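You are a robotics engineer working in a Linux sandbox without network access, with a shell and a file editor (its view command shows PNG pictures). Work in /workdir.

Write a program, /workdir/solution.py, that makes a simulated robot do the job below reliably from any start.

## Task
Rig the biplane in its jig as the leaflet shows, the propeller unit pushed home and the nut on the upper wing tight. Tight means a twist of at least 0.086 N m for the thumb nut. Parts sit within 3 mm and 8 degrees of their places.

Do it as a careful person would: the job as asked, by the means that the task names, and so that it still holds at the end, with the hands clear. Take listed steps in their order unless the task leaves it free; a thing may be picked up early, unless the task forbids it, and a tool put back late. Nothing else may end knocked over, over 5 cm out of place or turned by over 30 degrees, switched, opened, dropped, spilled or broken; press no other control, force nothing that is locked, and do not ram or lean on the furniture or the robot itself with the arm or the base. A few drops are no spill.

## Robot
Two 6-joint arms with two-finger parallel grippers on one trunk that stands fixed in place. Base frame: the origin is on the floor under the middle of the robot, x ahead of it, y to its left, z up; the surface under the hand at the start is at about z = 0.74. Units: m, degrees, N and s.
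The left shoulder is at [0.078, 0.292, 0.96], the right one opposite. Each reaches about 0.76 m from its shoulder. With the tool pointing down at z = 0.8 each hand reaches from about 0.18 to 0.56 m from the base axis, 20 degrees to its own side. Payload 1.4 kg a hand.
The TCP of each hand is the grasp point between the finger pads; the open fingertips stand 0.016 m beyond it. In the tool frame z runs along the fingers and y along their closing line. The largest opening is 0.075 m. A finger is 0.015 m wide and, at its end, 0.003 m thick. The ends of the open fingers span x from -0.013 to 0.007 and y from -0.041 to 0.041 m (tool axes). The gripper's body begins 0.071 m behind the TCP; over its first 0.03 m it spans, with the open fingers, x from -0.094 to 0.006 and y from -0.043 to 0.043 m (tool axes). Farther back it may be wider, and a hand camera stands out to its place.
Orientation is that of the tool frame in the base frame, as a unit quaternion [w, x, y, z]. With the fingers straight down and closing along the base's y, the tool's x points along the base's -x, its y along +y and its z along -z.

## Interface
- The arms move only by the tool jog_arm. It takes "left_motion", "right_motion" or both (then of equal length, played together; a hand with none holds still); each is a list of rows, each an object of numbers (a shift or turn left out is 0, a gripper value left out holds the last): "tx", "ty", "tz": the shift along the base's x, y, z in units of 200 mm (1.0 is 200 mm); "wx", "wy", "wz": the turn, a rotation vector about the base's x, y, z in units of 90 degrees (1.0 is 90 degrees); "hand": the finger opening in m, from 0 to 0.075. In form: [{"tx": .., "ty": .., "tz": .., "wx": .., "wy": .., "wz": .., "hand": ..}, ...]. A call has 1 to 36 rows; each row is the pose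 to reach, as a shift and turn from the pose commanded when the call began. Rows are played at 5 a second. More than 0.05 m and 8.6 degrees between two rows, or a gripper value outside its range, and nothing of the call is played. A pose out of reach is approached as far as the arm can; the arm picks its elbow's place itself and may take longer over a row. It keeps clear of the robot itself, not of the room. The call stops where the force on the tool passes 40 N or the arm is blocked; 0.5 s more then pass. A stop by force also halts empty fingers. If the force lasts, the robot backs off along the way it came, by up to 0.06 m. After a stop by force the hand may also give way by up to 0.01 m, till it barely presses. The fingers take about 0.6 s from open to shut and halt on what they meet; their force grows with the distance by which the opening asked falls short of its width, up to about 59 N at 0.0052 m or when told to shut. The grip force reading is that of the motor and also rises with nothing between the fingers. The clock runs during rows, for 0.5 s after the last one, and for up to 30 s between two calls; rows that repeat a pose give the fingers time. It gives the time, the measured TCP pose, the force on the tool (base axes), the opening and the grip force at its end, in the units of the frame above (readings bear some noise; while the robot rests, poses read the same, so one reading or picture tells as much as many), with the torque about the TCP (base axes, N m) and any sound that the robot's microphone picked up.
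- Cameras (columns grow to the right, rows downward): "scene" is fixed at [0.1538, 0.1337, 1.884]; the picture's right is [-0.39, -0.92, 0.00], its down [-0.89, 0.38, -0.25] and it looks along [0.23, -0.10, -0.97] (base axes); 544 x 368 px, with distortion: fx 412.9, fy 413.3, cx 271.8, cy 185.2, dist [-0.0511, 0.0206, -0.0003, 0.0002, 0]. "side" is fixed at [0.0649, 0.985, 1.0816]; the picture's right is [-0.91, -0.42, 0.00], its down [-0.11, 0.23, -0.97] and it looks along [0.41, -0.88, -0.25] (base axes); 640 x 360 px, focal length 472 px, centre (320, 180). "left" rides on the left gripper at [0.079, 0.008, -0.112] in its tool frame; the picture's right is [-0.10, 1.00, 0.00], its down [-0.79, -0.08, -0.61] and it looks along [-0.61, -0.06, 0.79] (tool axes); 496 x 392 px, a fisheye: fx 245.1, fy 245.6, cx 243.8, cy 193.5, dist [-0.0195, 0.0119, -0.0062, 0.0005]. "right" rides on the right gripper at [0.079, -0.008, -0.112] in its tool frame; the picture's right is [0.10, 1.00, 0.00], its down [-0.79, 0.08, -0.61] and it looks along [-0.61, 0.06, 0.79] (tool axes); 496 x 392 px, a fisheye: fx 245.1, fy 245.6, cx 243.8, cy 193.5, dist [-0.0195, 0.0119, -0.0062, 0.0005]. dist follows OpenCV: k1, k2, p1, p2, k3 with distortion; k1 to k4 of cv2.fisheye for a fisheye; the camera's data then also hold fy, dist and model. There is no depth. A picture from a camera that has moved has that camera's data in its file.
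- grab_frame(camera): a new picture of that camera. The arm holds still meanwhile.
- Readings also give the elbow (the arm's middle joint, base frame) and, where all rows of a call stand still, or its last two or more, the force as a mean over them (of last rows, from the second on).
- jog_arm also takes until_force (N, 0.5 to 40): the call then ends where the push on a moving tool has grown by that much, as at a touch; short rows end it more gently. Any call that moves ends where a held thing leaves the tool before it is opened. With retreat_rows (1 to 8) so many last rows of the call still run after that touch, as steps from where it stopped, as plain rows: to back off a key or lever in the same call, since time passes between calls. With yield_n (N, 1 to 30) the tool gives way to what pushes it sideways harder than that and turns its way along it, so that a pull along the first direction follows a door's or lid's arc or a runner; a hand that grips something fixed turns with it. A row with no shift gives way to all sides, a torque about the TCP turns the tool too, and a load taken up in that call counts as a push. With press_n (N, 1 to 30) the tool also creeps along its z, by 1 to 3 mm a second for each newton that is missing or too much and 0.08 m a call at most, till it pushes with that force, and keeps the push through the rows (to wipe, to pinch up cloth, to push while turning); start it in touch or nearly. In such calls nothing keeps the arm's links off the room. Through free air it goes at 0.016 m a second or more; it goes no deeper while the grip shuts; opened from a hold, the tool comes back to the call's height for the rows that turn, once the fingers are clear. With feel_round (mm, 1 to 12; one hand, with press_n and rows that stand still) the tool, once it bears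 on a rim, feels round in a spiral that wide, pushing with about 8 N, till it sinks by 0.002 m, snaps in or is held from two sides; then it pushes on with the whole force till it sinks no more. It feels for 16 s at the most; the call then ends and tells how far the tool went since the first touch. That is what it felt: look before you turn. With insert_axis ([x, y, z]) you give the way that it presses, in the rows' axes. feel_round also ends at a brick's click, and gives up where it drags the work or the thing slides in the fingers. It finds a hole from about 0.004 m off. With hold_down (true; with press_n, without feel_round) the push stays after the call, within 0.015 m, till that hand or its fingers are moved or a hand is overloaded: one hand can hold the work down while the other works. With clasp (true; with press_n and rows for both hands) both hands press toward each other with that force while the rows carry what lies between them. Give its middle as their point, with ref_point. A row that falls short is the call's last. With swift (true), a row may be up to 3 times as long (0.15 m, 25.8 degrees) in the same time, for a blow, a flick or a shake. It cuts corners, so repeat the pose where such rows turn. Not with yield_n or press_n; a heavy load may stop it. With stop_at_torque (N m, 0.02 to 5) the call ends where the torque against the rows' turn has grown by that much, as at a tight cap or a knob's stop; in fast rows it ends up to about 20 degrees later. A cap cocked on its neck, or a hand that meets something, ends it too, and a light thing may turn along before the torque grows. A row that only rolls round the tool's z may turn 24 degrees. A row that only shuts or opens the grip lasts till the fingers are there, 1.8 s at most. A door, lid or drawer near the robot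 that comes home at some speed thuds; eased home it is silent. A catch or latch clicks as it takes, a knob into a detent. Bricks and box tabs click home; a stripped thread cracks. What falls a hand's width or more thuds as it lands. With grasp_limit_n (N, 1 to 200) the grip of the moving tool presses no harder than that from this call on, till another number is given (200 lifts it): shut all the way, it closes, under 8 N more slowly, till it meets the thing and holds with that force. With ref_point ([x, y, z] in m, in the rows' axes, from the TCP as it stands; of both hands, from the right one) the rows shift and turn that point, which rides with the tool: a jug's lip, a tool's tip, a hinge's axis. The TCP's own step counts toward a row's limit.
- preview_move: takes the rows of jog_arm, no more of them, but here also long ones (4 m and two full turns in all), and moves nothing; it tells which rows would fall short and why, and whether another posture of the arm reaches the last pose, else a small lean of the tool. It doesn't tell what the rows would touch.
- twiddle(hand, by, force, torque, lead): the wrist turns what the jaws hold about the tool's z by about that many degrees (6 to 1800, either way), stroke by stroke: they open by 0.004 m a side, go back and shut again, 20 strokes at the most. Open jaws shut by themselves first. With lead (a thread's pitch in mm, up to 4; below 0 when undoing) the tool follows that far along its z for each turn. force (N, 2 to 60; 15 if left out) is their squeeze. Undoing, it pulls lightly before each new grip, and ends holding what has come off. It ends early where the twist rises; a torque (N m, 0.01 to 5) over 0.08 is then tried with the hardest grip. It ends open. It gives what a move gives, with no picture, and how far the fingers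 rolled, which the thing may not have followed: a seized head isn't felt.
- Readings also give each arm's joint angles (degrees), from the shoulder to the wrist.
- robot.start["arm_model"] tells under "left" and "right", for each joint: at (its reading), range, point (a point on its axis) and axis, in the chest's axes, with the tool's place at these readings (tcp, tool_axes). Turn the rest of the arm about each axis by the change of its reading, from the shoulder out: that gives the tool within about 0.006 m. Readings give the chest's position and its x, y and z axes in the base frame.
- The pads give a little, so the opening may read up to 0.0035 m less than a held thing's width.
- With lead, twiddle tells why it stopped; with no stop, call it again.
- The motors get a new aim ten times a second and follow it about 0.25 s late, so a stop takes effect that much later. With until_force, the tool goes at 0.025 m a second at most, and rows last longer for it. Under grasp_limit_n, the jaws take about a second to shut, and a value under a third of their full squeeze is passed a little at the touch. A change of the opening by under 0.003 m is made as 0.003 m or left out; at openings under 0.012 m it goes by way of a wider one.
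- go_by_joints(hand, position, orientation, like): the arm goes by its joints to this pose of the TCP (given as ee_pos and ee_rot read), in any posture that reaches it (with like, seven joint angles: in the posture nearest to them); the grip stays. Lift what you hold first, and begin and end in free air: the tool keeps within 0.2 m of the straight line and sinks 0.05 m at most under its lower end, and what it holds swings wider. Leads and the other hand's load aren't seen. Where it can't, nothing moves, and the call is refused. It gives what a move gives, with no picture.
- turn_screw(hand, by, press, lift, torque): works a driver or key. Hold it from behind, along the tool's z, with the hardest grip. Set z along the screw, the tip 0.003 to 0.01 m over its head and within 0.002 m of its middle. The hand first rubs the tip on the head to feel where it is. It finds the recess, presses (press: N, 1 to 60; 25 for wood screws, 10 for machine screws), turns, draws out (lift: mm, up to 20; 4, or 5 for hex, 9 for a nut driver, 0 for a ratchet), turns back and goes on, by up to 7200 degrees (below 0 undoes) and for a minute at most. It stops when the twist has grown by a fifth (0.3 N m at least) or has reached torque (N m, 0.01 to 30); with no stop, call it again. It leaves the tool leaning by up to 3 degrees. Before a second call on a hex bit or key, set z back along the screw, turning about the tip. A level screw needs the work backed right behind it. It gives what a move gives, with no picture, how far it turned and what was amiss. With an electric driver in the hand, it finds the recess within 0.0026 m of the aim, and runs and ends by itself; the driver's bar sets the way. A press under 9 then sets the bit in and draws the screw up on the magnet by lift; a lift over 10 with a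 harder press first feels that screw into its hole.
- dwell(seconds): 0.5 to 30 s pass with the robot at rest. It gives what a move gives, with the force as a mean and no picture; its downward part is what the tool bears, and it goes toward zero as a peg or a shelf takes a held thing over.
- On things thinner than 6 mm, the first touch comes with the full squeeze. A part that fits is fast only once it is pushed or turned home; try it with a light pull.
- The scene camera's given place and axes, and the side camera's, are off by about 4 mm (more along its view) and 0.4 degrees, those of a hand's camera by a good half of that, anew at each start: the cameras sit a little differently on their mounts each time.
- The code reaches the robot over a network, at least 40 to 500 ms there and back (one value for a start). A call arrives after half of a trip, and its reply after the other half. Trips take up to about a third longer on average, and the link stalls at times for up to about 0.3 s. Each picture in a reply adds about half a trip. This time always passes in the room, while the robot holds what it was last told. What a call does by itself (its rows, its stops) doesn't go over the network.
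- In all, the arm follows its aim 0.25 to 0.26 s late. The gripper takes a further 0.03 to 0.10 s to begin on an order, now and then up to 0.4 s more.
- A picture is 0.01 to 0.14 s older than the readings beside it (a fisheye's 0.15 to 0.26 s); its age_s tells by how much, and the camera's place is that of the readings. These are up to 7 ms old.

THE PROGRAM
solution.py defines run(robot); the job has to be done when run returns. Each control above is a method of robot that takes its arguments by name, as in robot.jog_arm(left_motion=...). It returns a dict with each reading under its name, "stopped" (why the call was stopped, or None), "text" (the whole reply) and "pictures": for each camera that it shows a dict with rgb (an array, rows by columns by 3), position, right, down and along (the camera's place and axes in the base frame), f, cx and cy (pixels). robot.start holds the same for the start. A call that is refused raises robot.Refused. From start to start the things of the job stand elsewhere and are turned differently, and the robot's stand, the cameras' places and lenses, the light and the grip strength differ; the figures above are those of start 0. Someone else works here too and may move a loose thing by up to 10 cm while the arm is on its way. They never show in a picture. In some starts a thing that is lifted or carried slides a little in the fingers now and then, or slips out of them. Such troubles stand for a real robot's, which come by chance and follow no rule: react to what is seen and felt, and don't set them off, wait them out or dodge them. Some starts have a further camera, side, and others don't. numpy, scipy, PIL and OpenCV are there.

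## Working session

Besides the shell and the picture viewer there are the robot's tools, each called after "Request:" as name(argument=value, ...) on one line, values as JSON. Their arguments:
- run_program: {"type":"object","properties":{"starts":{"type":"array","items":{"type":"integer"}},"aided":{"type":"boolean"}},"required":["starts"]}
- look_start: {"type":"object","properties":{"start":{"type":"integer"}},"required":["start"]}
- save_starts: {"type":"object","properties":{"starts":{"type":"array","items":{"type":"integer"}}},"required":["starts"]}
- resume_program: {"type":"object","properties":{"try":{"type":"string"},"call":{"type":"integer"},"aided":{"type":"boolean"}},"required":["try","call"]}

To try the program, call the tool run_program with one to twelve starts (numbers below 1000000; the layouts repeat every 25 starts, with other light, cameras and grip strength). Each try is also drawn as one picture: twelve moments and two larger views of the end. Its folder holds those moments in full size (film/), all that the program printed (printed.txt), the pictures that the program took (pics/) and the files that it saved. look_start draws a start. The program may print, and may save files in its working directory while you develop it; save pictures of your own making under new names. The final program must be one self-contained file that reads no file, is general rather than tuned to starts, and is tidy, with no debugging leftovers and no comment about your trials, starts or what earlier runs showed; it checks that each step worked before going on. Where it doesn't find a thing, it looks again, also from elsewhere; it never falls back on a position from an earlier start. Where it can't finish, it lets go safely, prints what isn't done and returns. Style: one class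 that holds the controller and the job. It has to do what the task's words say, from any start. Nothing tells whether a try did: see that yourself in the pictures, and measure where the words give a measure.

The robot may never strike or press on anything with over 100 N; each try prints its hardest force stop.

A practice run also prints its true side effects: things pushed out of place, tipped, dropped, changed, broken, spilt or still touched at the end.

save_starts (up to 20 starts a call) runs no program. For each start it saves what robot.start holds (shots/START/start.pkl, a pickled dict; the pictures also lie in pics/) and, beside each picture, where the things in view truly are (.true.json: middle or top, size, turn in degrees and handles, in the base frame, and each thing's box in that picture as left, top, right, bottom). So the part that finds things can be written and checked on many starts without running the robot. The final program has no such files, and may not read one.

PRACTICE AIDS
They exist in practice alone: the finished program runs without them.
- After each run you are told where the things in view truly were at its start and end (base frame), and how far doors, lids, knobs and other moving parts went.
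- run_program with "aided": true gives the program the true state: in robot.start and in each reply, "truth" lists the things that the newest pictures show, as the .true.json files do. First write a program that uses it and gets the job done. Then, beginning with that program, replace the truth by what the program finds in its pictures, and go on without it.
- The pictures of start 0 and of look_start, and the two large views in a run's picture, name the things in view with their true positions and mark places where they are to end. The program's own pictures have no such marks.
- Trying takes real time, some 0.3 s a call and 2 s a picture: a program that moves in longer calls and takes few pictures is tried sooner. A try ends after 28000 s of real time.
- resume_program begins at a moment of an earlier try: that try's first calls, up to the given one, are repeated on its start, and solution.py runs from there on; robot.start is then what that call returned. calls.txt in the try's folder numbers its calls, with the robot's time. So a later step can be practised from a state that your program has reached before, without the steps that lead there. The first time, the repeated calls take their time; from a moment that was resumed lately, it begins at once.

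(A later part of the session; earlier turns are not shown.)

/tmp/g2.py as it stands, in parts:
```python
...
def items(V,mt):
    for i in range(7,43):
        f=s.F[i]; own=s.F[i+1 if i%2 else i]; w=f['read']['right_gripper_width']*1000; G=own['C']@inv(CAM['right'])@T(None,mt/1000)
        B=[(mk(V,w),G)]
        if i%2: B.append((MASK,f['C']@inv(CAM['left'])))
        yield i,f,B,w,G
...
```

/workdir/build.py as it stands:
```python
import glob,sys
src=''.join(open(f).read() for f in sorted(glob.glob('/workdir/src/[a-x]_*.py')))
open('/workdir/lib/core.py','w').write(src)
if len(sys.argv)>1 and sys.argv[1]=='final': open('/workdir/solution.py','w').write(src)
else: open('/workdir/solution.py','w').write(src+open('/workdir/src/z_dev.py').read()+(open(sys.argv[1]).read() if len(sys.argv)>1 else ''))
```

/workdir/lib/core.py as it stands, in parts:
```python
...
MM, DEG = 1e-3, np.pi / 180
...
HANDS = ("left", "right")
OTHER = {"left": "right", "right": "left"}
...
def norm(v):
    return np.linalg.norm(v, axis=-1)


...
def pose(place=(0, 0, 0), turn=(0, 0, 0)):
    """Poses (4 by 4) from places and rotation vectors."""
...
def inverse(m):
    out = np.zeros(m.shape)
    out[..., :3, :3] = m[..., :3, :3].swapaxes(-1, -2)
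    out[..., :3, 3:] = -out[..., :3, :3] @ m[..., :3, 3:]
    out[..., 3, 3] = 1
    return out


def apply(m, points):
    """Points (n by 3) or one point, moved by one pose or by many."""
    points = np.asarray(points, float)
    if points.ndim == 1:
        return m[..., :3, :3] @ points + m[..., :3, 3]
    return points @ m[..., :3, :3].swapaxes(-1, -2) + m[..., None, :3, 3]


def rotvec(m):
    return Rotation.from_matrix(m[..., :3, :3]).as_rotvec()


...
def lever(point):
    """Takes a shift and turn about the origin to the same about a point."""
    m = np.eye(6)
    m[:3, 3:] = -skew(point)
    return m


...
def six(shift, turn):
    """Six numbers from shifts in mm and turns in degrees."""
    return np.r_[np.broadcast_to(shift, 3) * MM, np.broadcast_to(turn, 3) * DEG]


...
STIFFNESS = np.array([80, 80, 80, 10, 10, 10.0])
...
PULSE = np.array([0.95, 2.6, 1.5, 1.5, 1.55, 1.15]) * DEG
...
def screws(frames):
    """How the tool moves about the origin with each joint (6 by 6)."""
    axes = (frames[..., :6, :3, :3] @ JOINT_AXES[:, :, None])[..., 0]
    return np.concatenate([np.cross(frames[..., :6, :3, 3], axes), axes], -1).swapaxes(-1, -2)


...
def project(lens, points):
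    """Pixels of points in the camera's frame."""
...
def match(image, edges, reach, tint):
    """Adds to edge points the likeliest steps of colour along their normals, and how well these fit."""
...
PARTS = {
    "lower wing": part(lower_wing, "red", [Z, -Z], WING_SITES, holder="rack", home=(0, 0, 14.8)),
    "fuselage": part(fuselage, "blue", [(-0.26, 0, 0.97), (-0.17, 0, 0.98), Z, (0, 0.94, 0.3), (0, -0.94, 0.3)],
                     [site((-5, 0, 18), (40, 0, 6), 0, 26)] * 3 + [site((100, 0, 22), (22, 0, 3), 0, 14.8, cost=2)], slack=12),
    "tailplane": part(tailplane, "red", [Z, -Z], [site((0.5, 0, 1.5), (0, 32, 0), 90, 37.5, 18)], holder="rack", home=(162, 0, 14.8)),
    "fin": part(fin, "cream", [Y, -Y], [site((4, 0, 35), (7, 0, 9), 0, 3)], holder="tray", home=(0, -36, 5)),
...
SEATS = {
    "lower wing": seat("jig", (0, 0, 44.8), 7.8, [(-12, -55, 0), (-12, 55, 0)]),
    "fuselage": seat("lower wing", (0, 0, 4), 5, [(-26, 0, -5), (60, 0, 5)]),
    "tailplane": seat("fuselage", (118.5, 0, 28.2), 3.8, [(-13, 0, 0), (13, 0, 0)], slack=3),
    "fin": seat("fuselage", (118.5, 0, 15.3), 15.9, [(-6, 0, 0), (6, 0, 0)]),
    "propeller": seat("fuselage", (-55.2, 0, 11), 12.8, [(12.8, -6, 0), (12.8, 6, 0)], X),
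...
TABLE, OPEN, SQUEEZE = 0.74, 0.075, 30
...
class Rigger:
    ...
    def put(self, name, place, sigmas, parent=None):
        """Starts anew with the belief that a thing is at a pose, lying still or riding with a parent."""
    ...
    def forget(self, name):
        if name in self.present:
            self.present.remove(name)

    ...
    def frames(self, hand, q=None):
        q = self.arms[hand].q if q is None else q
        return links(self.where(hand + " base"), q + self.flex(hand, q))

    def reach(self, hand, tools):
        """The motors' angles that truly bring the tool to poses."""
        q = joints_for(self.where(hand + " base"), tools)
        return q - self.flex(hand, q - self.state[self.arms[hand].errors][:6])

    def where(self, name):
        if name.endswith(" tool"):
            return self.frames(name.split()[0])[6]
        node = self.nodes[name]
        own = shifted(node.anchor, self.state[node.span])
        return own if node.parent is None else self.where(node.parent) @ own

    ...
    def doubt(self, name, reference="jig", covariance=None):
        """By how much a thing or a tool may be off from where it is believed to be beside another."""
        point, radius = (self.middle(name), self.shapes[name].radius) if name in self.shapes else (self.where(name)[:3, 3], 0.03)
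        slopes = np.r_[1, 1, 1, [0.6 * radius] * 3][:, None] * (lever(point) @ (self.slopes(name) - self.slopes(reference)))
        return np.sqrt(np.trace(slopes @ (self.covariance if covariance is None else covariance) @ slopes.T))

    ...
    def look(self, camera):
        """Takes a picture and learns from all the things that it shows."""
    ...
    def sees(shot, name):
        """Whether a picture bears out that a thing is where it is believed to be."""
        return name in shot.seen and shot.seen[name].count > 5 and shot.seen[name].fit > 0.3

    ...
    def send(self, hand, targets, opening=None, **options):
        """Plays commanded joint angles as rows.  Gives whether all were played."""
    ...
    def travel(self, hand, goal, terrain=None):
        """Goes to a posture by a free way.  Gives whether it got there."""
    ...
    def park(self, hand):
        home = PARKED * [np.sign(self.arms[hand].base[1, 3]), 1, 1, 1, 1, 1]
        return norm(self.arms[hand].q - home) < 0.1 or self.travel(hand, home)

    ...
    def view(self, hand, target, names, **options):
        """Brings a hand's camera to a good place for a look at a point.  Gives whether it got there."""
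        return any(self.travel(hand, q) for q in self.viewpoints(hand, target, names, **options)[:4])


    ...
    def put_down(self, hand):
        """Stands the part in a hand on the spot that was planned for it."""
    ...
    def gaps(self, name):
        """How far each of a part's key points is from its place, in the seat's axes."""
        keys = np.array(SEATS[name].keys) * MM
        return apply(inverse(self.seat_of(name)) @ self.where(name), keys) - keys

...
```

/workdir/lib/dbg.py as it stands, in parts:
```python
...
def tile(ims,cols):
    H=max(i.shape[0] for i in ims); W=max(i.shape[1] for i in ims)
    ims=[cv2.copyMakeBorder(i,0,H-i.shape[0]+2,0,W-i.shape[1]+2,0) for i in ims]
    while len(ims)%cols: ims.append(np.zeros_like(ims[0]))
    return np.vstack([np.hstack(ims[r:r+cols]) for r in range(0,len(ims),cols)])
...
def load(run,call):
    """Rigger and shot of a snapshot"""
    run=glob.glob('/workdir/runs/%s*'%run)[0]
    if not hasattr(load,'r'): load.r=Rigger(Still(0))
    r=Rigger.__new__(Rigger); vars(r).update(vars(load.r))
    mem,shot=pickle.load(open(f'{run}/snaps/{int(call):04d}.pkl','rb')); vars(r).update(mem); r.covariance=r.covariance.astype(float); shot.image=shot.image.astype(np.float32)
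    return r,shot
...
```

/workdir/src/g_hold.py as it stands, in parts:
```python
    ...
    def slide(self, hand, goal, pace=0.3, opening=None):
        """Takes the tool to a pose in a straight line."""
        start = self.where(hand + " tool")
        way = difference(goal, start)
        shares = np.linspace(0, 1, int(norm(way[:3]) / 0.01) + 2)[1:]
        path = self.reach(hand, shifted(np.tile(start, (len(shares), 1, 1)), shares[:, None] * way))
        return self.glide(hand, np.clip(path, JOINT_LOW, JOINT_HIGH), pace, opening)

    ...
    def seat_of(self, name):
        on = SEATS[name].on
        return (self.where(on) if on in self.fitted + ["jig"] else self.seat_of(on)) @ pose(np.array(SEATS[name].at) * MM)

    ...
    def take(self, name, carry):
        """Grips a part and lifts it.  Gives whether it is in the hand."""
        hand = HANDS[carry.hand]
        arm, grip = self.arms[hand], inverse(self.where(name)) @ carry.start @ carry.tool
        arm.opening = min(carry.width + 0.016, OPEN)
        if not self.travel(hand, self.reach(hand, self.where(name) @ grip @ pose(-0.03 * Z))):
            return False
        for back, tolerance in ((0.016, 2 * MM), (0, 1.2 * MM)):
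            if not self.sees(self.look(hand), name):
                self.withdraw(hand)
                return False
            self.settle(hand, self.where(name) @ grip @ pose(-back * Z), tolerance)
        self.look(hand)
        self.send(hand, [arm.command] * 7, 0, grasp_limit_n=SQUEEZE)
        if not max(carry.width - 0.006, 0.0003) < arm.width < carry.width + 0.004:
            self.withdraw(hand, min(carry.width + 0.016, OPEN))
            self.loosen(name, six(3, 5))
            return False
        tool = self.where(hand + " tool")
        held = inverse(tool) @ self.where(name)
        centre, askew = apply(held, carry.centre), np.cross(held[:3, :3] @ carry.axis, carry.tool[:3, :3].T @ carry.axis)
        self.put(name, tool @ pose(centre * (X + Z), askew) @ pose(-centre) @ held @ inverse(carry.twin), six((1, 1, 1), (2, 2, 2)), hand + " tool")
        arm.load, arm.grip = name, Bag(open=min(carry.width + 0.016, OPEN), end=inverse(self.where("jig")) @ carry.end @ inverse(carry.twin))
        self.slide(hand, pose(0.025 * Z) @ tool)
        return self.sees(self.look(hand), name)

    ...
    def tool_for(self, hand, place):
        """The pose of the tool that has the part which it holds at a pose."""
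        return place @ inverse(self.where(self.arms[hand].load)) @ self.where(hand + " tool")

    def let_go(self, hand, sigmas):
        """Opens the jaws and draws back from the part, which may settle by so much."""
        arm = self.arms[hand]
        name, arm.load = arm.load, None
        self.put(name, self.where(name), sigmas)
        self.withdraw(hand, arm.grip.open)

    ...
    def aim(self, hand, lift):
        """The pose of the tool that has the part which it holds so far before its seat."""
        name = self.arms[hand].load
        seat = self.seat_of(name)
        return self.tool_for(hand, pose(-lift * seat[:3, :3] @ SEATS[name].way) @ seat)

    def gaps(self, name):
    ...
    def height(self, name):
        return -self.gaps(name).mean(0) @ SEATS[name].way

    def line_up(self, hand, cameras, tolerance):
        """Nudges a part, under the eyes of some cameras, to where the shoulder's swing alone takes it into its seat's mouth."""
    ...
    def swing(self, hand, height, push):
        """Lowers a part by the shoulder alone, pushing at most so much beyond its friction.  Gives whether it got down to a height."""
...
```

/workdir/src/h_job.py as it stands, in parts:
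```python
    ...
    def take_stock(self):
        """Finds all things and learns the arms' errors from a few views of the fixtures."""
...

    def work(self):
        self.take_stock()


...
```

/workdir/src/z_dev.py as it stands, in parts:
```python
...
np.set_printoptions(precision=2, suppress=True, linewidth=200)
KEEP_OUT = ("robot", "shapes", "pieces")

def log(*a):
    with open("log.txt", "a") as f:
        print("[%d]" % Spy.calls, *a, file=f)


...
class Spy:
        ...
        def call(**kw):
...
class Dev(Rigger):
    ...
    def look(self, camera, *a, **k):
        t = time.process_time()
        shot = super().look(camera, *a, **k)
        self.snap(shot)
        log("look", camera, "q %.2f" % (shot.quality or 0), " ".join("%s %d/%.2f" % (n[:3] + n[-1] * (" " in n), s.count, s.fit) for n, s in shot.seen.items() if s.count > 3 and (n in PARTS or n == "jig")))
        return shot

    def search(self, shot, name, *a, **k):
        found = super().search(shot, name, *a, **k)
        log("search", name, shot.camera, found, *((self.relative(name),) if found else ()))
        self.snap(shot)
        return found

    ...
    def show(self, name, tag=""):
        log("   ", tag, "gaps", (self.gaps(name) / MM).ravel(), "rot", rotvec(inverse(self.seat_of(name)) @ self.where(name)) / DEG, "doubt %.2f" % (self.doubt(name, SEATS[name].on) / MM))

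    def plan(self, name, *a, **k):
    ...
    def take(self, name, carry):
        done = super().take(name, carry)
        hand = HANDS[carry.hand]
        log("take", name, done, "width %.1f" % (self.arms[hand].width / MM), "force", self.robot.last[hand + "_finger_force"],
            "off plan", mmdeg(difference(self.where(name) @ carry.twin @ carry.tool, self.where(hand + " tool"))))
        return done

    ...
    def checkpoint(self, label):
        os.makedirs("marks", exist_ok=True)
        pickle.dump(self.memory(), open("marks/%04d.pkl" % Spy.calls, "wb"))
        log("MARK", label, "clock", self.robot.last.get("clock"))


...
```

View /workdir/start0/pics/000_scene.png

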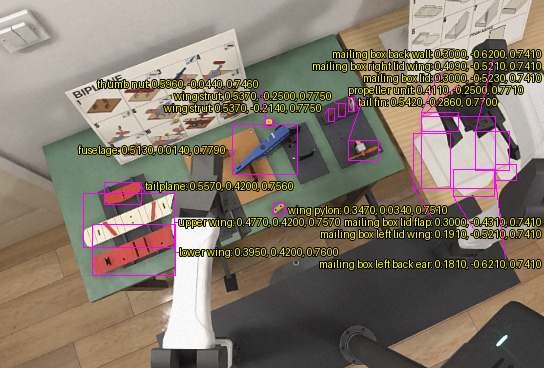

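```bash
cd /workdir
python3 - <<'E'
import re
p='/workdir/src/g_hold.py'
s=open(p).read()
s=s.replace('''        arm.load, arm.grip = name, Bag(open=min(carry.width + 0.016, OPEN), end=inverse(self.where("jig")) @ carry.end @ inverse(carry.twin))
''','''        end = inverse(self.where("jig") if carry.spot else self.seat_of(name)) @ carry.end @ inverse(carry.twin)
        arm.load, arm.grip = name, Bag(width=arm.width, open=min(carry.width + 0.016, OPEN), end=end)
''')
s=s.replace('''        name = self.arms[hand].load
        seat = self.seat_of(name)
        return self.tool_for(hand, pose(-lift * seat[:3, :3] @ SEATS[name].way) @ seat)
''','''        arm = self.arms[hand]
        return self.tool_for(hand, self.seat_of(arm.load) @ pose(-lift * SEATS[arm.load].way) @ arm.grip.end)
''')
s+='''
    def watch(self, hand, name):
        """Brings a hand's camera to where it sees a part meet its seat."""
        seat = SEATS[name]
        mouth = apply(self.seat_of(name), (np.mean(seat.keys, 0) - seat.depth * seat.way) * MM)
        return any(self.view(hand, mouth, [name], reference=seat.on, distances=(far, far + 0.1)) for far in (0.12, 0.22, 0.32))

    def shake(self, hand, force, strength=1.0):
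        """Pushes with a force on the part in a hand while the turret and the wrist tremble."""
        arm = self.arms[hand]
        name = arm.load
        way = self.seat_of(name)[:3, :3] @ SEATS[name].way
        point = apply(self.where(name), np.mean(SEATS[name].keys, 0) * MM)
        levers = way @ (lever(point) @ screws(self.frames(hand)))[:3]
        middle = arm.q + arm.bias + force * levers / STIFFNESS + np.eye(6)[1] * arm.band * np.clip(levers / 0.2, -1, 1)
        beats = np.sign(np.sin(np.outer(np.arange(24) + 0.5, [np.pi, 0, 0, np.pi / 2, np.pi, np.pi / 3])))
        self.send(hand, middle + strength * beats * PULSE * np.minimum(np.linspace(0.8, 2.5, 24), 1.3)[:, None])
        self.send(hand, [arm.q + arm.bias])

    def insert(self, hand):
        """Takes the part in a hand into its seat.  Gives whether it got there."""
        name = self.arms[hand].load
        seat = SEATS[name]
        if not self.travel(hand, self.reach(hand, self.aim(hand, (seat.depth + 12) * MM))):
            return False
        self.look(hand)
        self.watch(OTHER[hand], name)
        for attempt in range(6):
            self.line_up(hand, HANDS, 0.35 * MM)
            inside = (seat.depth - 2) * MM
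            if not self.swing(hand, inside - 0.5 * MM, 2) and self.height(name) > inside:
                self.shake(hand, 2)
            for camera in HANDS:
                self.look(camera)
            self.show(name, "swung")
            if self.height(name) < inside:
                break
            self.slide(hand, self.aim(hand, (seat.depth + 7) * MM))
        else:
            return False
        for attempt in range(4):
            if attempt:
                self.shake(hand, 3)
            self.slide(hand, self.aim(hand, -0.5 * MM))
            for camera in HANDS:
                self.look(camera)
            self.show(name, "lowered")
            if self.height(name) < 0.8 * MM:
                return True
        return False
'''
open(p,'w').write(s)
E
cat > /tmp/x1.py <<'E'


class Trial(Dev):
    def trial(self, resumed):
        hand, name = "left", "lower wing"
        self.arms[hand].grip.end = np.eye(4)
        log("insert", self.insert(hand))
        self.checkpoint("inserted")
        self.let_go(hand, six(1, 1.5))
        for c in HANDS:
            self.look(c)
        self.show(name, "released")
E
python3 build.py /tmp/x1.py; cat resume.txt
```

```text
016_start9 53
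```

Request:
resume_program(try="016_start9", call=53)

```text
start 9: the program ran to its end; ended at 196 s after 35 calls; force stops 0; side effects: none; picture: runs/018_start9/film.png
truly, at the start (base frame, m): lower wing middle [0.395, 0.27, 0.76], turned -90.0 degrees; upper wing middle [0.477, 0.27, 0.757], turned -90.0 degrees; tailplane middle [0.557, 0.27, 0.756], turned -90.0 degrees; fuselage middle [0.547, 0.071, 0.775], turned -98.0 degrees; wing strut middle [0.537, -0.364, 0.775], turned -90.0 degrees; wing strut middle [0.537, -0.4, 0.775], turned -90.0 degrees; wing pylon middle [0.615, -0.305, 0.751], turned -146.0 degrees; tail fin middle [0.542, -0.436, 0.77], turned -90.0 degrees; propeller unit middle [0.411, -0.4, 0.771], turned -90.0 degrees; thumb nut middle [0.56, -0.174, 0.746], turned 9.0 degrees; mailing box lid flap middle [0.3, -0.581, 0.741], turned to 0.0 degrees (shut 90.0, open 0.0); mailing box left lid wing middle [0.191, -0.671, 0.741], turned to 0.0 degrees (shut 90.0, open 0.0); mailing box lid middle [0.3, -0.673, 0.741], turned to 0.0 degrees (shut 90.0, open 0.0); mailing box right lid wing middle [0.409, -0.671, 0.741], turned to 0.0 degrees (shut 90.0, open 0.0); mailing box left back ear middle [0.181, -0.771, 0.741], turned to 0.0 degrees (shut 90.0, open 0.0); mailing box back wall middle [0.3, -0.77, 0.741], turned to -0.0 degrees (shut 90.0, open 0.0)
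truly, at the end (base frame, m): lower wing middle [0.465, -0.035, 0.79], turned -90.0 degrees; upper wing middle [0.477, 0.27, 0.757], turned -90.0 degrees; tailplane middle [0.557, 0.27, 0.756], turned -90.0 degrees; fuselage middle [0.379, -0.296, 0.774], turned 166.0 degrees; wing strut middle [0.537, -0.364, 0.775], turned -90.0 degrees; wing strut middle [0.537, -0.4, 0.775], turned -90.0 degrees; wing pylon middle [0.615, -0.305, 0.751], turned -146.0 degrees; tail fin middle [0.542, -0.436, 0.77], turned -90.0 degrees; propeller unit middle [0.411, -0.4, 0.771], turned -90.0 degrees; thumb nut middle [0.56, -0.174, 0.746], turned 9.0 degrees; biplane leaflet middle [0.722, -0.015, 0.885], turned -90.0 degrees; mailing box lid flap middle [0.3, -0.581, 0.741], turned to 0.0 degrees (shut 90.0, open 0.0)
truly, parts that move: mailing box lid flap turns from 90 (shut) to 0 (open) degrees: 0 at the start, 0 to 0 on the way, 0 at the end; mailing box left lid wing turns from 90 (shut) to 0 (open) degrees: 0 at the start, 0 to 0 on the way, 0 at the end; mailing box lid turns from 90 (shut) to 0 (open) degrees: 0 at the start, 0 to 0 on the way, 0 at the end; mailing box right lid wing turns from 90 (shut) to 0 (open) degrees: 0 at the start, 0 to 0 on the way, 0 at the end; mailing box left back ear turns from 90 (shut) to 0 (open) degrees: 0 at the start, 0 to 0 on the way, 0 at the end; mailing box back wall turns from 90 (shut) to 0 (open) degrees: -0 at the start, -0 to -0 on the way, -0 at the end
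```

```bash
cd /workdir && cat runs/018_start9/log.txt | cut -c1-170; cat tools/sn.py
```

```text
[55] look left q 0.69 jig 115/0.68 lowg 199/0.52
[57] look left q 0.68 jig 115/0.67 lowg 200/0.52
[58] look right q 0.69 jig 142/0.64 tai 6/0.75 fin 5/0.52 left 14/0.72 rigt 14/0.71 uppg 28/0.67 fus 177/0.68 pyl 15/0.82 nut 21/0.59 lowg 83/0.53
[58]     miss 6.87 gaps [-1.21  3.53 17.34 -1.16  3.51 19.08] rot [ 0.9   0.06 -0.03] doubt 0.37
[60] look left q 0.66 jig 117/0.65 lowg 205/0.52
[61] look right q 0.70 jig 130/0.63 tai 9/0.74 fin 5/0.60 left 13/0.72 rigt 14/0.73 uppg 27/0.62 fus 177/0.70 pyl 15/0.84 nut 22/0.60 lowg 89/0.59
[61]     miss 2.18 gaps [-0.64  0.67 11.58 -0.47  0.67 11.84] rot [ 0.14 -0.02 -0.09] doubt 0.34
[62]       nudge [ 0.    0.    0.   -0.48  0.   -0.12] got [ 0.    0.03 -0.06 -0.67  0.1  -0.17]
[63] look left q 0.66 jig 117/0.65 lowg 206/0.51
[64] look right q 0.70 jig 133/0.65 tai 9/0.72 fin 5/0.51 left 13/0.70 rigt 14/0.74 uppg 27/0.66 fus 177/0.69 pyl 15/0.84 nut 22/0.60 lowg 88/0.57
[64]     miss 0.96 gaps [ 1.87 -1.35 12.07  1.8  -1.35 11.56] rot [-0.26 -0.57  0.04] doubt 0.32
[65]       nudge [0.  0.  0.  0.2 0.  0. ] got [ 0.05  0.06 -0.14  0.08 -0.03  0.02]
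[66] look left q 0.67 jig 117/0.66 lowg 207/0.49
[67] look right q 0.71 jig 133/0.66 tai 9/0.73 fin 4/0.56 left 13/0.71 rigt 14/0.74 uppg 27/0.66 fus 177/0.69 pyl 15/0.84 nut 21/0.64 lowg 88/0.57
[67]     miss 0.95 gaps [ 1.89 -1.3  12.09  1.85 -1.3  11.59] rot [-0.26 -0.53  0.02] doubt 0.31
[68]       nudge [ 0.    0.    0.    0.2  -0.09  0.  ] got [ 0.04 -0.01 -0.01  0.09 -0.08 -0.01]
[69] look left q 0.67 jig 117/0.66 lowg 207/0.51
[70] look right q 0.70 jig 133/0.65 tai 9/0.72 fin 4/0.55 left 14/0.70 rigt 14/0.75 uppg 27/0.66 fus 177/0.69 pyl 15/0.83 nut 21/0.60 lowg 88/0.57
[70]     miss 0.60 gaps [ 1.57 -1.06 12.03  1.57 -1.06 11.61] rot [-0.22 -0.45 -0.  ] doubt 0.30
[71]       nudge [ 0.    0.    0.    0.    0.   -0.22] got [-0.03 -0.09  0.21 -0.1   0.08 -0.16]
[72] look left q 0.66 jig 117/0.65 lowg 207/0.50
[73] look right q 0.71 jig 133/0.66 tai 9/0.72 fin 4/0.60 left 14/0.73 rigt 14/0.75 uppg 27/0.65 fus 177/0.69 pyl 15/0.84 nut 21/0.62 lowg 89/0.58
[73]     miss 0.45 gaps [ 1.57 -0.97 11.96  1.21 -0.97 11.59] rot [-0.19 -0.46  0.19] doubt 0.30
[74]   swing lead 1.96 [ 0.02  0.13  0.1  -0.13 -0.09  0.01] h 10.19
[75]   swing lead 2.26 [-0.08  0.4   0.19 -0.11  0.01 -0.06] h 7.51
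[76]   swing lead 2.56 [-0.06  0.77 -0.03 -0.02 -0.02 -0.05] h 5.27
[80] look left q 0.63 jig 130/0.61 lowg 202/0.52
[81] look right q 0.71 jig 117/0.65 tai 12/0.65 fin 3/0.59 left 14/0.74 rigt 14/0.73 uppg 25/0.66 fus 177/0.69 pyl 15/0.84 nut 21/0.62 lowg 94/0.52
[81]     swung gaps [ 0.15 -0.35  0.1  -0.55 -0.35  0.71] rot [0.32 0.04 0.36] doubt 0.30
[83] look left q 0.64 jig 131/0.62 lowg 201/0.52
[84] look right q 0.71 jig 117/0.64 tai 12/0.67 fin 3/0.54 left 14/0.71 rigt 14/0.70 uppg 25/0.67 fus 177/0.70 pyl 15/0.84 nut 21/0.62 lowg 93/0.53
[84]     lowered gaps [ 0.18 -0.24  0.13 -0.02 -0.24  0.3 ] rot [ 0.09 -0.12  0.1 ] doubt 0.29
[84] insert True
[84] MARK inserted clock 191.4
[87] look left q 0.66 jig 134/0.65 fus 3/0.01 lowg 196/0.55
[88] look right q 0.67 jig 122/0.66 lowg 108/0.46 tai 12/0.66 fin 3/0.56 left 14/0.73 rigt 14/0.70 uppg 24/0.67 fus 177/0.69 pyl 15/0.84 nut 21/0.62
[88]     released gaps [ 0.21 -0.33  0.08  0.03 -0.33  0.22] rot [ 0.07 -0.04  0.09] doubt 0.52
[88] MARK end clock 195.8
"""sn.py run cols scale call[:name[:half_mm]]... -> v/a.png ; 'all' for every snapshot; suffix ! = no dots"""
import sys; sys.path.insert(0,'/workdir/lib')
from dbg import *
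import os; os.path.exists('/workdir/v/a.png') and os.remove('/workdir/v/a.png')
run,cols,scale=sys.argv[1],int(sys.argv[2]),float(sys.argv[3]); items=sys.argv[4:]
if items==['all']: items=list(map(str,snaps(run)))
ims=[]
for it in items:
    dots=not it.endswith('!'); a=it.rstrip('!').split(':'); r,shot=load(run,a[0])
    if len(a)==1: ims.append(draw(r,shot,scale,text='%s %s'%(a[0],shot.camera),dots=dots))
    else:
        nm=a[1].replace('_',' '); off=np.array(eval(a[3]))*MM if len(a)>3 else None
        p=apply(r.where(nm),off) if off is not None else r.where(nm)[:3,3] if nm.endswith('tool') else r.middle(nm)
        ims.append(around(r,shot,p,float(a[2])*MM if len(a)>2 else .05,int(400*scale),text='%s %s'%(a[0],shot.camera),dots=dots))
cv2.imwrite('/workdir/v/a.png',tile(ims,cols))
```

```bash
cd /workdir && python3 - <<'E'
p='/workdir/src/h_job.py'
s=open(p).read()
s=s.replace('''    def work(self):
        self.take_stock()
''','''    # ---- the job

    def nearer(self, point):
        """The hands, the one first whose shoulder is nearer to a point."""
        return sorted(HANDS, key=lambda hand: norm(self.arms[hand].base[:3, 3] - point))

    def inspect(self, name):
        """Has a close look at where a part is believed to be.  Gives whether it is there."""
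        for _ in range(3):
            target = self.middle(name)
            hand = next((hand for hand in self.nearer(target) if self.park(OTHER[hand]) and self.view(hand, target, [name], distances=(0.15, 0.28))), None)
            if hand is None:
                return self.sees(self.look("scene"), name)
            shot = self.look(hand)
            if not self.sees(shot, name):
                if not self.search(shot, name, target):
                    return False
            elif self.doubt(name) < 1.5 * MM:
                return True
        return self.sees(self.look(hand), name)

    def find(self, name):
        """Makes sure where a loose part lies, looking all over the bench if need be."""
        if name in self.present and self.inspect(name):
            return
        self.forget(name)
        for hand in HANDS:
            self.park(hand)
        if self.search(self.look("scene"), name) and self.inspect(name):
            return
        for y, x in itertools.product((0, -0.2, 0.2, -0.38, 0.38), (-0.06, 0.16)):
            self.forget(name)
            target = apply(self.where("jig"), (x, y, 0))
            hand = self.nearer(target)[0]
            if self.park(OTHER[hand]) and self.view(hand, target, [hand + " tool"], distances=(0.25, 0.35)):
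                if self.search(self.look(hand), name) and self.inspect(name):
                    return
        raise RuntimeError(f"the {name} wasn't found")

    def is_home(self, name):
        return norm(self.gaps(name)).max() < 1.6 * MM and norm(rotvec(inverse(self.seat_of(name)) @ self.where(name))) < 5 * DEG

    def mount(self, name):
        """Fits a part, by way of other places if it can't be gripped for that where it lies."""
        for _ in range(7):
            self.find(name)
            carry = self.plan(name)
            if carry is None:
                raise RuntimeError(f"the {name} can't be gripped where it lies")
            hand = HANDS[carry.hand]
            if not self.park(OTHER[hand]) or not self.take(name, carry):
                continue
            self.checkpoint("taken " + name)
            if carry.spot:
                self.put_down(hand)
                continue
            if not self.insert(hand):
                raise RuntimeError(f"the {name} didn't go in")
            self.checkpoint("inserted " + name)
            self.let_go(hand, six(1, 1.5))
            for camera in HANDS:
                self.look(camera)
            self.show(name, "released")
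            if self.is_home(name):
                self.fitted.append(name)
                self.put(name, self.where(name), six(0.2, 0.3), SEATS[name].on)
                self.checkpoint("fitted " + name)
                return
        raise RuntimeError(f"the {name} couldn't be fitted")

    def make_room(self):
        """Moves the loose parts that would be in the way later on, or out of reach."""
        for name in (name for name, part in PARTS.items() if not part.holder):
            for _ in range(4):
                self.find(name)
                carry = self.plan(name, early=True)
                if carry is None or not carry.spot:
                    break
                if self.park(HANDS[1 - carry.hand]) and self.take(name, carry):
                    self.put_down(HANDS[carry.hand])

    def work(self):
        self.take_stock()
        self.checkpoint("stock")
        self.make_room()
        self.checkpoint("room")
        for name in PARTS:
            self.mount(name)
''')
open(p,'w').write(s)
p='/workdir/src/z_dev.py'
s=open(p).read()
s=s.replace('''        log("look", camera, "q %.2f" % (shot.quality or 0), " ".join("%s %d/%.2f" % (n[:3] + n[-1] * (" " in n), s.count, s.fit) for n, s in shot.seen.items() if s.count > 3 and (n in PARTS or n == "jig")))''',
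'''        log("look", camera, "q %.2f" % (shot.quality or 0), " ".join("%s %d/%.2f" % (SHORT.get(n, n[:3]), s.count, s.fit) for n, s in shot.seen.items() if s.count > 3 and (n in PARTS or n == "jig")))''')
s=s.replace('KEEP_OUT =','SHORT = {"lower wing": "LW", "upper wing": "UW", "left strut": "LS", "right strut": "RS"}\nKEEP_OUT =')
open(p,'w').write(s)
E
cat > /tmp/x1.py <<'E'


class Trial(Dev):
    def trial(self, resumed):
        self.fitted.append("lower wing")
        self.put("lower wing", self.where("lower wing"), six(0.2, 0.3), "jig")
        for name in list(PARTS)[1:4]:
            self.mount(name)
E
cat > tools/lg.sh <<'E'
#!/bin/bash
# lg.sh run [from] [to] : log without looks and nudges
f=$(ls -d /workdir/runs/$1* | head -1)/log.txt
awk -v a=${2:-0} -v b=${3:-999999} '{ if (match($0,/^\[[0-9]+\]/)) n=substr($0,2,RLENGTH-2)+0; if (n>=a && n<=b) print }' $f | grep -v -e "${V:-look \|nudge\|swing lead}" | cut -c1-${W:-180}
E
chmod +x tools/lg.sh; echo "018_start9 88" > resume.txt; python3 build.py /tmp/x1.py
```

```text
(no output)
```

Request:
resume_program(try="018_start9", call=88)

```text
start 9: the program ran to its end; ended at 350 s after 84 calls; force stops 0; side effects: biplane body is still touched; picture: runs/019_start9/film.png
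truly, at the start (base frame, m): lower wing middle [0.395, 0.27, 0.76], turned -90.0 degrees; upper wing middle [0.477, 0.27, 0.757], turned -90.0 degrees; tailplane middle [0.557, 0.27, 0.756], turned -90.0 degrees; fuselage middle [0.547, 0.071, 0.775], turned -98.0 degrees; wing strut middle [0.537, -0.364, 0.775], turned -90.0 degrees; wing strut middle [0.537, -0.4, 0.775], turned -90.0 degrees; wing pylon middle [0.615, -0.305, 0.751], turned -146.0 degrees; tail fin middle [0.542, -0.436, 0.77], turned -90.0 degrees; propeller unit middle [0.411, -0.4, 0.771], turned -90.0 degrees; thumb nut middle [0.56, -0.174, 0.746], turned 9.0 degrees; mailing box lid flap middle [0.3, -0.581, 0.741], turned to 0.0 degrees (shut 90.0, open 0.0); mailing box left lid wing middle [0.191, -0.671, 0.741], turned to 0.0 degrees (shut 90.0, open 0.0); mailing box lid middle [0.3, -0.673, 0.741], turned to 0.0 degrees (shut 90.0, open 0.0); mailing box right lid wing middle [0.409, -0.671, 0.741], turned to 0.0 degrees (shut 90.0, open 0.0); mailing box left back ear middle [0.181, -0.771, 0.741], turned to 0.0 degrees (shut 90.0, open 0.0); mailing box back wall middle [0.3, -0.77, 0.741], turned to -0.0 degrees (shut 90.0, open 0.0)
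truly, at the end (base frame, m): lower wing middle [0.464, -0.035, 0.796], turned -90.0 degrees; upper wing middle [0.477, 0.27, 0.757], turned -90.0 degrees; tailplane middle [0.557, 0.27, 0.756], turned -90.0 degrees; fuselage middle [0.501, -0.033, 0.82], turned -90.0 degrees; wing strut middle [0.537, -0.364, 0.775], turned -90.0 degrees; wing strut middle [0.537, -0.4, 0.775], turned -90.0 degrees; wing pylon middle [0.615, -0.305, 0.751], turned -146.0 degrees; tail fin middle [0.542, -0.436, 0.77], turned -90.0 degrees; propeller unit middle [0.411, -0.4, 0.771], turned -90.0 degrees; thumb nut middle [0.56, -0.174, 0.746], turned 9.0 degrees; biplane leaflet middle [0.722, -0.015, 0.885], turned -90.0 degrees
truly, parts that move: mailing box lid flap turns from 90 (shut) to 0 (open) degrees: 0 at the start, 0 to 0 on the way, 0 at the end; mailing box left lid wing turns from 90 (shut) to 0 (open) degrees: 0 at the start, 0 to 0 on the way, 0 at the end; mailing box lid turns from 90 (shut) to 0 (open) degrees: 0 at the start, 0 to 0 on the way, 0 at the end; mailing box right lid wing turns from 90 (shut) to 0 (open) degrees: 0 at the start, 0 to 0 on the way, 0 at the end; mailing box left back ear turns from 90 (shut) to 0 (open) degrees: 0 at the start, 0 to 0 on the way, 0 at the end; mailing box back wall turns from 90 (shut) to 0 (open) degrees: -0 at the start, -0 to -0 on the way, -0 at the end; mailing box right back ear turns from 90 (shut) to 0 (open) degrees: 0 at the start, 0 to 0 on the way, 0 at the end
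Traceback (most recent call last):
  File "solution.py", line 1923, in run
    r.work() if not hasattr(r, "trial") else r.trial(resumed)
                                             ~~~~~~~^^^^^^^^^
  File "solution.py", line 1935, in trial
    self.mount(name)
    ~~~~~~~~~~^^^^^^
  File "solution.py", line 1747, in mount
    raise RuntimeError(f"the {name} didn't go in")
RuntimeError: the fuselage didn't go in
```

```bash
cd /workdir && V='look \|nudge' tools/lg.sh 019
```

```text
[91] plan fuselage right  0.0 lean 8 7 at [-8.97  0.   18.19] 12.0s
[94] settle right True [-0.04  0.48  0.06 -0.22  0.09 -0.02] in 1
[96] settle right True [ 0.87  0.09  0.58  0.06 -0.18 -0.12] in 1
[100] take fuselage True width 25.6 force 26.3 off plan [-0.15  0.8   1.11 -0.14 -0.12  0.48]
[100] MARK taken fuselage clock 238.5
[106]     miss 5.61 gaps [-2.37  2.17 17.14 -2.35  2.28 16.96] rot [0.35 0.12 0.11] doubt 0.43
[109]     miss 1.84 gaps [ 0.66  2.71  9.69  0.61  2.67 10.09] rot [ 0.36 -0.27  0.02] doubt 0.40
[112]     miss 0.77 gaps [ 2.07  0.59  9.47  1.95  0.51 10.44] rot [-0.24 -0.65 -0.08] doubt 0.40
[115]     miss 0.35 gaps [ 1.6   1.17  9.56  1.51  1.43 10.34] rot [-0.   -0.52  0.17] doubt 0.39
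[116]   swing lead 1.60 [-0.01  0.02  0.03  0.01 -0.   -0.01] h 9.65
[117]   swing lead 1.90 [ 0.05  0.07  0.03  0.05 -0.09  0.01] h 9.29
[118]   swing lead 2.20 [-0.04  0.79 -0.41  0.3  -0.01 -0.01] h 5.12
[119]   swing lead 2.50 [0.02 0.56 0.02 0.05 0.02 0.01] h 5.24
[120]   swing lead 2.80 [ 0.03  0.77 -0.4   0.32 -0.01  0.01] h 5.30
[121]   swing lead 3.10 [-0.    0.59  0.    0.1   0.    0.  ] h 5.17
[122]   swing lead 3.40 [ 0.06  0.79 -0.39  0.31 -0.07  0.02] h 5.22
[123]   swing lead 3.70 [ 0.04  0.6   0.01  0.1  -0.07  0.02] h 5.18
[127] refit lower wing 0.31 -> 0.56 [ 0.08 -0.06  0.78 -0.2  -2.32 -0.12]
[128]     swung gaps [0.4  0.16 5.26 0.76 1.09 1.35] rot [-0.03  2.6   0.62] doubt 0.49
[131]     miss 0.33 gaps [ 0.16 -0.09  5.62  0.14  0.07  5.83] rot [-0.26 -0.14  0.08] doubt 0.44
[134]     miss 0.66 gaps [-0.22  0.42  5.8  -0.3   0.54  6.45] rot [-0.06 -0.44  0.08] doubt 0.43
[137]     miss 0.64 gaps [-0.12  0.38  5.71 -0.26  0.21  6.81] rot [-0.13 -0.74 -0.13] doubt 0.42
[140]     miss 0.66 gaps [-0.08  0.13  5.72 -0.24  0.34  7.02] rot [-0.18 -0.86  0.12] doubt 0.42
[143]     miss 0.30 gaps [0.5  0.47 5.72 0.29 0.66 7.42] rot [-0.08 -1.13  0.12] doubt 0.42
[144]   swing lead 1.80 [-0.    0.06 -0.08  0.1  -0.01  0.  ] h 6.41
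[145]   swing lead 2.10 [-0.01 -0.04  0.19 -0.04 -0.02 -0.  ] h 6.17
[146]   swing lead 2.40 [-0.06  0.17 -0.09  0.08  0.01 -0.01] h 5.65
[147]   swing lead 2.70 [ 0.05  0.17 -0.08  0.07 -0.08  0.05] h 5.64
[148]   swing lead 3.00 [-0.03  0.3  -0.31  0.23 -0.   -0.  ] h 5.55
[149]   swing lead 3.30 [-0.03  0.17 -0.02  0.05  0.   -0.  ] h 5.45
[153] refit lower wing 0.17 -> 0.56 [ 0.23  0.02  1.45 -0.06 -3.65 -0.02]
[154]     swung gaps [0.22 0.26 5.13 0.61 0.81 0.77] rot [0.05 2.89 0.36] doubt 0.51
[156] refit lower wing 0.27 -> 0.58 [ 0.19 -0.02  0.92 -0.15 -2.16  0.04]
[157]     lowered gaps [0.28 0.17 5.05 0.62 0.37 1.47] rot [0.27 2.38 0.16] doubt 0.51
[161] refit lower wing 0.19 -> 0.59 [ 0.26 -0.1   1.13 -0.11 -2.91  0.03]
[162]     lowered gaps [0.26 0.07 5.01 0.68 0.08 0.23] rot [0.05 3.18 0.01] doubt 0.52
[167]     lowered gaps [0.25 0.17 4.53 0.39 0.29 3.25] rot [-0.07  0.85  0.07] doubt 0.48
[171] refit lower wing 0.33 -> 0.60 [ 0.15  0.03  0.74 -0.16 -2.52 -0.11]
[172]     lowered gaps [0.19 0.08 4.94 0.58 0.55 0.72] rot [0.22 2.81 0.33] doubt 0.52
[172] Traceback (most recent call last):
  File "solution.py", line 1923, in run
    r.work() if not hasattr(r, "trial") else r.trial(resumed)
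                                             ~~~~~~~^^^^^^^^^
  File "solution.py", line 1935, in trial
    self.mount(name)
    ~~~~~~~~~~^^^^^^
  File "solution.py", line 1747, in mount
    raise RuntimeError(f"the {name} didn't go in")
RuntimeError: the fuselage didn't go in

[172] MARK end clock 348.9
```

```bash
cd /workdir && python3 tools/sn.py 019 2 1.5 '114:fuselage:60:(-10,0,0)' '115:fuselage:60:(-10,0,0)' '127:fuselage:60:(-10,0,0)' '128:fuselage:60:(-10,0,0)'
```

```text
(no output)
```

View /workdir/v/a.png

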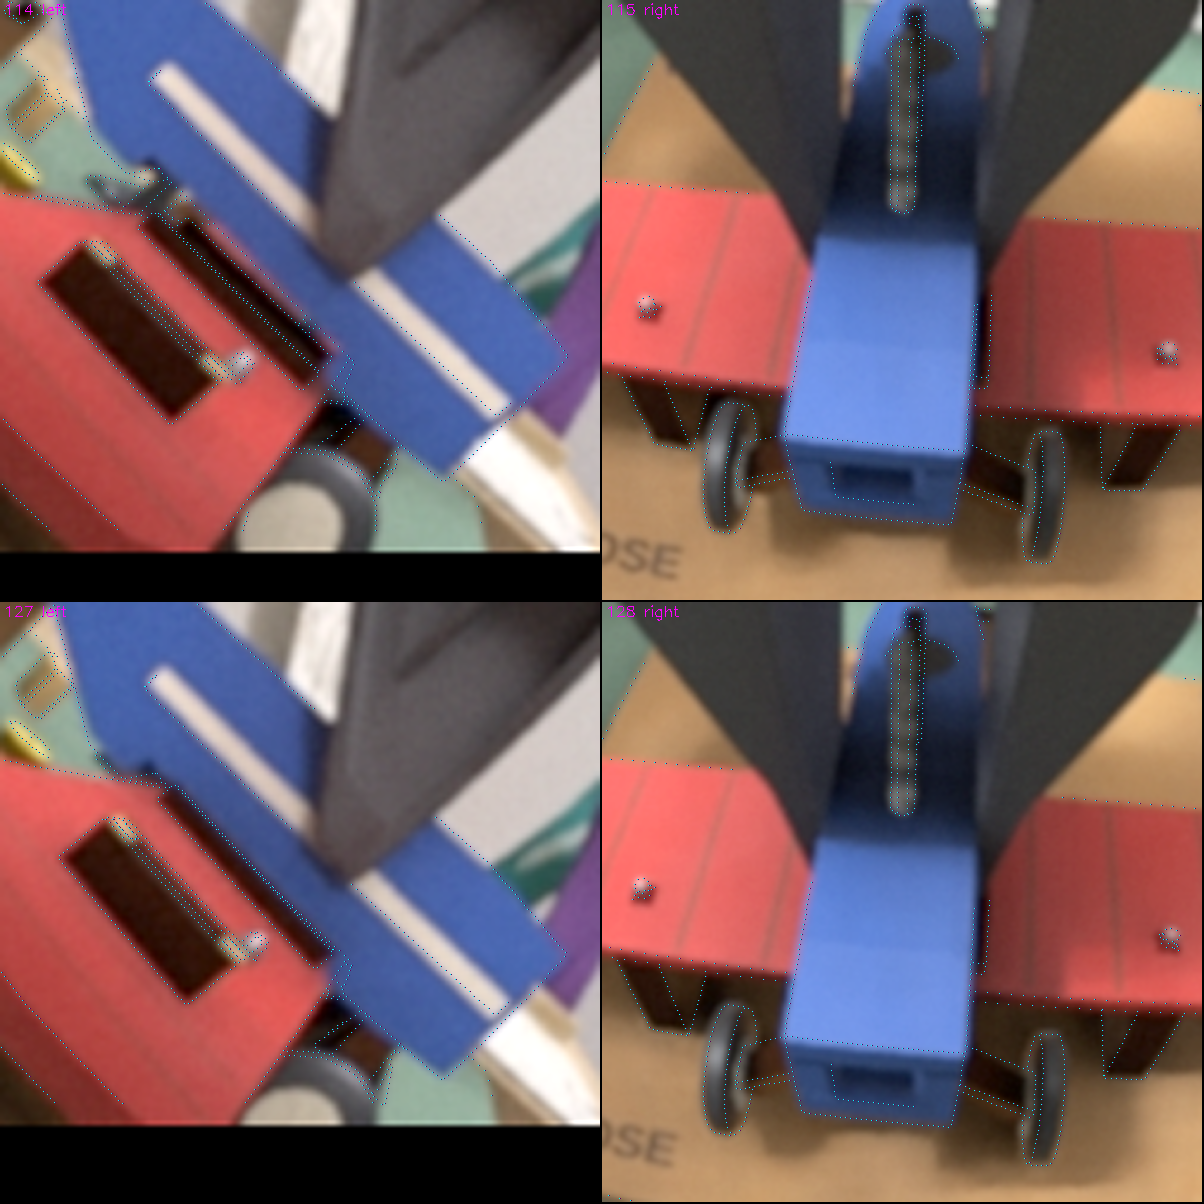

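```bash
cd /workdir && cat lib/dbg.py | head -70; cat tools/rf.py; ls runs/019_start9/snaps | tr '\n' ' '
```

```text
import sys,pickle,time,glob; sys.path.insert(0,'/workdir/lib'); sys.path.insert(0,'/workdir/tools')
from core import *
np.set_printoptions(precision=2,suppress=True,linewidth=170)
def tile(ims,cols):
    H=max(i.shape[0] for i in ims); W=max(i.shape[1] for i in ims)
    ims=[cv2.copyMakeBorder(i,0,H-i.shape[0]+2,0,W-i.shape[1]+2,0) for i in ims]
    while len(ims)%cols: ims.append(np.zeros_like(ims[0]))
    return np.vstack([np.hstack(ims[r:r+cols]) for r in range(0,len(ims),cols)])
def draw(r,shot,scale=1.5,box=None,names=None,gamma=.8,text='',dots=True):
    im=shot.image[...,::-1]; x0,y0,x1,y1=box or (0,0,im.shape[1],im.shape[0])
    im=cv2.copyMakeBorder(im,400,400,400,400,0)[y0+400:y1+400,x0+400:x1+400]
    im=np.clip((np.maximum(im,0)/max(np.percentile(im,99.5),1))**gamma*255,0,255).astype(np.uint8); im=cv2.resize(im,None,fx=scale,fy=scale,interpolation=cv2.INTER_CUBIC)
    if dots:
        e=r.edges_of(shot.camera,names or r.present,max(1,5/scale))
        for u in (e.pixel-[x0,y0]+.5)*scale-.5:
            if 1<=u[0]<im.shape[1]-1 and 0<=u[1]<im.shape[0]-1: im[int(round(u[1])),int(round(u[0]))]=(255,255,0); im[int(round(u[1])),int(round(u[0]))-1]=(90,0,90)
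    if shot.camera in HANDS: im=im[::-1,::-1].copy()
    cv2.putText(im,text,(3,14),0,0.5,(255,0,255),1); return im
def around(r,shot,point,half=.04,size=400,**kw):
    P=apply(inverse(r.where(shot.camera)),point); u=np.clip(np.round(project(shot.lens,P)).astype(int),-100,650); h=int(np.clip(half/norm(P)*shot.lens.focal[0],8,240))
    return draw(r,shot,size/(2*h),(u[0]-h,u[1]-h,u[0]+h,u[1]+h),**kw)
class Still:
    def __init__(s,i): s.start=pickle.load(open(f'/workdir/shots/{i}/start.pkl','rb'))
    def grab_frame(s,camera): return s.start
def ypr(m):
    return Rotation.from_matrix(m[:3,:3]).as_euler('ZYX',degrees=True)

def load(run,call):
    """Rigger and shot of a snapshot"""
    run=glob.glob('/workdir/runs/%s*'%run)[0]
    if not hasattr(load,'r'): load.r=Rigger(Still(0))
    r=Rigger.__new__(Rigger); vars(r).update(vars(load.r))
    mem,shot=pickle.load(open(f'{run}/snaps/{int(call):04d}.pkl','rb')); vars(r).update(mem); r.covariance=r.covariance.astype(float); shot.image=shot.image.astype(np.float32)
    return r,shot
def mark_of(run,call):
    run=glob.glob('/workdir/runs/%s*'%run)[0]
    r=Rigger(Still(0)); vars(r).update(pickle.load(open(f'{run}/marks/{int(call):04d}.pkl','rb'))); return r
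def snaps(run): return sorted(int(f[-8:-4]) for f in glob.glob('/workdir/runs/%s*/snaps/*.pkl'%run))
def replies(run):
    out=[]
    with open(glob.glob('/workdir/runs/%s*'%run)[0]+'/replies.pkl','rb') as f:
        while True:
            try: out.append(pickle.load(f))
            except EOFError: return out
def mmdeg(v): return np.r_[v[:3]/MM,v[3:]/DEG]
"""rf.py fn1,fn2 run[:from[:to]]... : refit model literals. A part's pose is shared between snapshots of a run as long as its node keeps its anchor"""
import sys; sys.path.insert(0,'/workdir/lib'); sys.path.insert(0,'/workdir/tools')
from refit import *
def items_of(specs,names=None):
    items=[]
    for spec in specs:
        a=spec.split(':'); lo=int(a[1]) if len(a)>1 else 0; hi=int(a[2]) if len(a)>2 else 99999
        for c in snaps(a[0]):
            if not lo<=c<=hi: continue
            r,shot=load(a[0],c)
            if shot.camera=='scene' or not hasattr(shot,'quality'): continue
            def key(k,r=r,c=c,run=a[0]):
                if k in('leaflet',): return None
                n=r.nodes[k]
                if k in r.held(): return (run,k,c)
                return (run,k,round(float(n.anchor.sum()),9),len(r.fitted) if k in r.fitted else 0)
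            items.append((r,shot,key))
    return items
if __name__=='__main__':
    fns=[getattr(core,f) for f in sys.argv[1].split(',')]
    items=items_of(sys.argv[2:]); print(len(items),'views')
    refit(items,fns)
0091.pkl 0093.pkl 0095.pkl 0097.pkl 0100.pkl 0103.pkl 0105.pkl 0106.pkl 0108.pkl 0109.pkl 0111.pkl 0112.pkl 0114.pkl 0115.pkl 0127.pkl 0128.pkl 0130.pkl 0131.pkl 0133.pkl 0134.pkl 0136.pkl 0137.pkl 0139.pkl 0140.pkl 0142.pkl 0143.pkl 0153.pkl 0154.pkl 0156.pkl 0157.pkl 0161.pkl 0162.pkl 0166.pkl 0167.pkl 0171.pkl 0172.pkl 
```

```bash
cd /workdir && cat > tools/ortho.py <<'E'
"""ortho.py name axis level u0 u1 v0 v1 cols px_per_mm run:call[+call..]... -> v/a.png : picture(s) projected on a plane of a thing's frame, ticks every 5 mm"""
import sys; sys.path.insert(0,'/workdir/lib')
from dbg import *
name=sys.argv[1].replace('_',' '); axis=int(sys.argv[2]); level=float(sys.argv[3]); u0,u1,v0,v1=map(float,sys.argv[4:8]); cols=int(sys.argv[8]); s=float(sys.argv[9])
ims=[]
for it in sys.argv[10:]:
    lv=level
    if '@' in it: it,lv=it.split('@'); lv=float(lv)
    run,calls=it.split(':'); acc=[]
    for c in calls.split('+'):
        r,shot=load(run,c)
        U,V=np.meshgrid(np.arange(u0,u1,1/s),np.arange(v1,v0,-1/s))
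        P=np.insert(np.stack([U,V],-1),axis,lv,-1)*MM
        px=project(shot.lens,apply(inverse(r.where(shot.camera))@r.where(name),P)).astype(np.float32)
        acc.append(cv2.remap(shot.image,px,None,cv2.INTER_CUBIC))
    im=np.mean(acc,0)[...,::-1]; im=np.clip((np.maximum(im,0)/np.percentile(im,99.5))**.65*255,0,255).astype(np.uint8).copy()
    for u in np.arange(np.ceil(u0/5)*5,u1,5):
        for v in np.arange(np.ceil(v0/5)*5,v1,5):
            x,y=int(round((u-u0)*s)),int(round((v1-v)*s)); cv2.circle(im,(x,y),1,(0,255,255) if u%10 or v%10 else (0,0,255),-1)
        if u%10==0: cv2.putText(im,'%d'%u,(int((u-u0)*s)-8,im.shape[0]-3),0,.38,(255,255,0),1)
    for v in np.arange(np.ceil(v0/10)*10,v1,10): cv2.putText(im,'%d'%v,(1,int((v1-v)*s)+4),0,.38,(255,255,0),1)
    cv2.putText(im,it[:20],(25,12),0,.4,(255,0,255),1); ims.append(im)
cv2.imwrite('/workdir/v/a.png',tile(ims,cols))
E
python3 tools/ortho.py fuselage 1 13 -62 50 -16 14 1 10 019:105+108 019:111+114 019:127 019:91@-13
```

```text
(no output)
```

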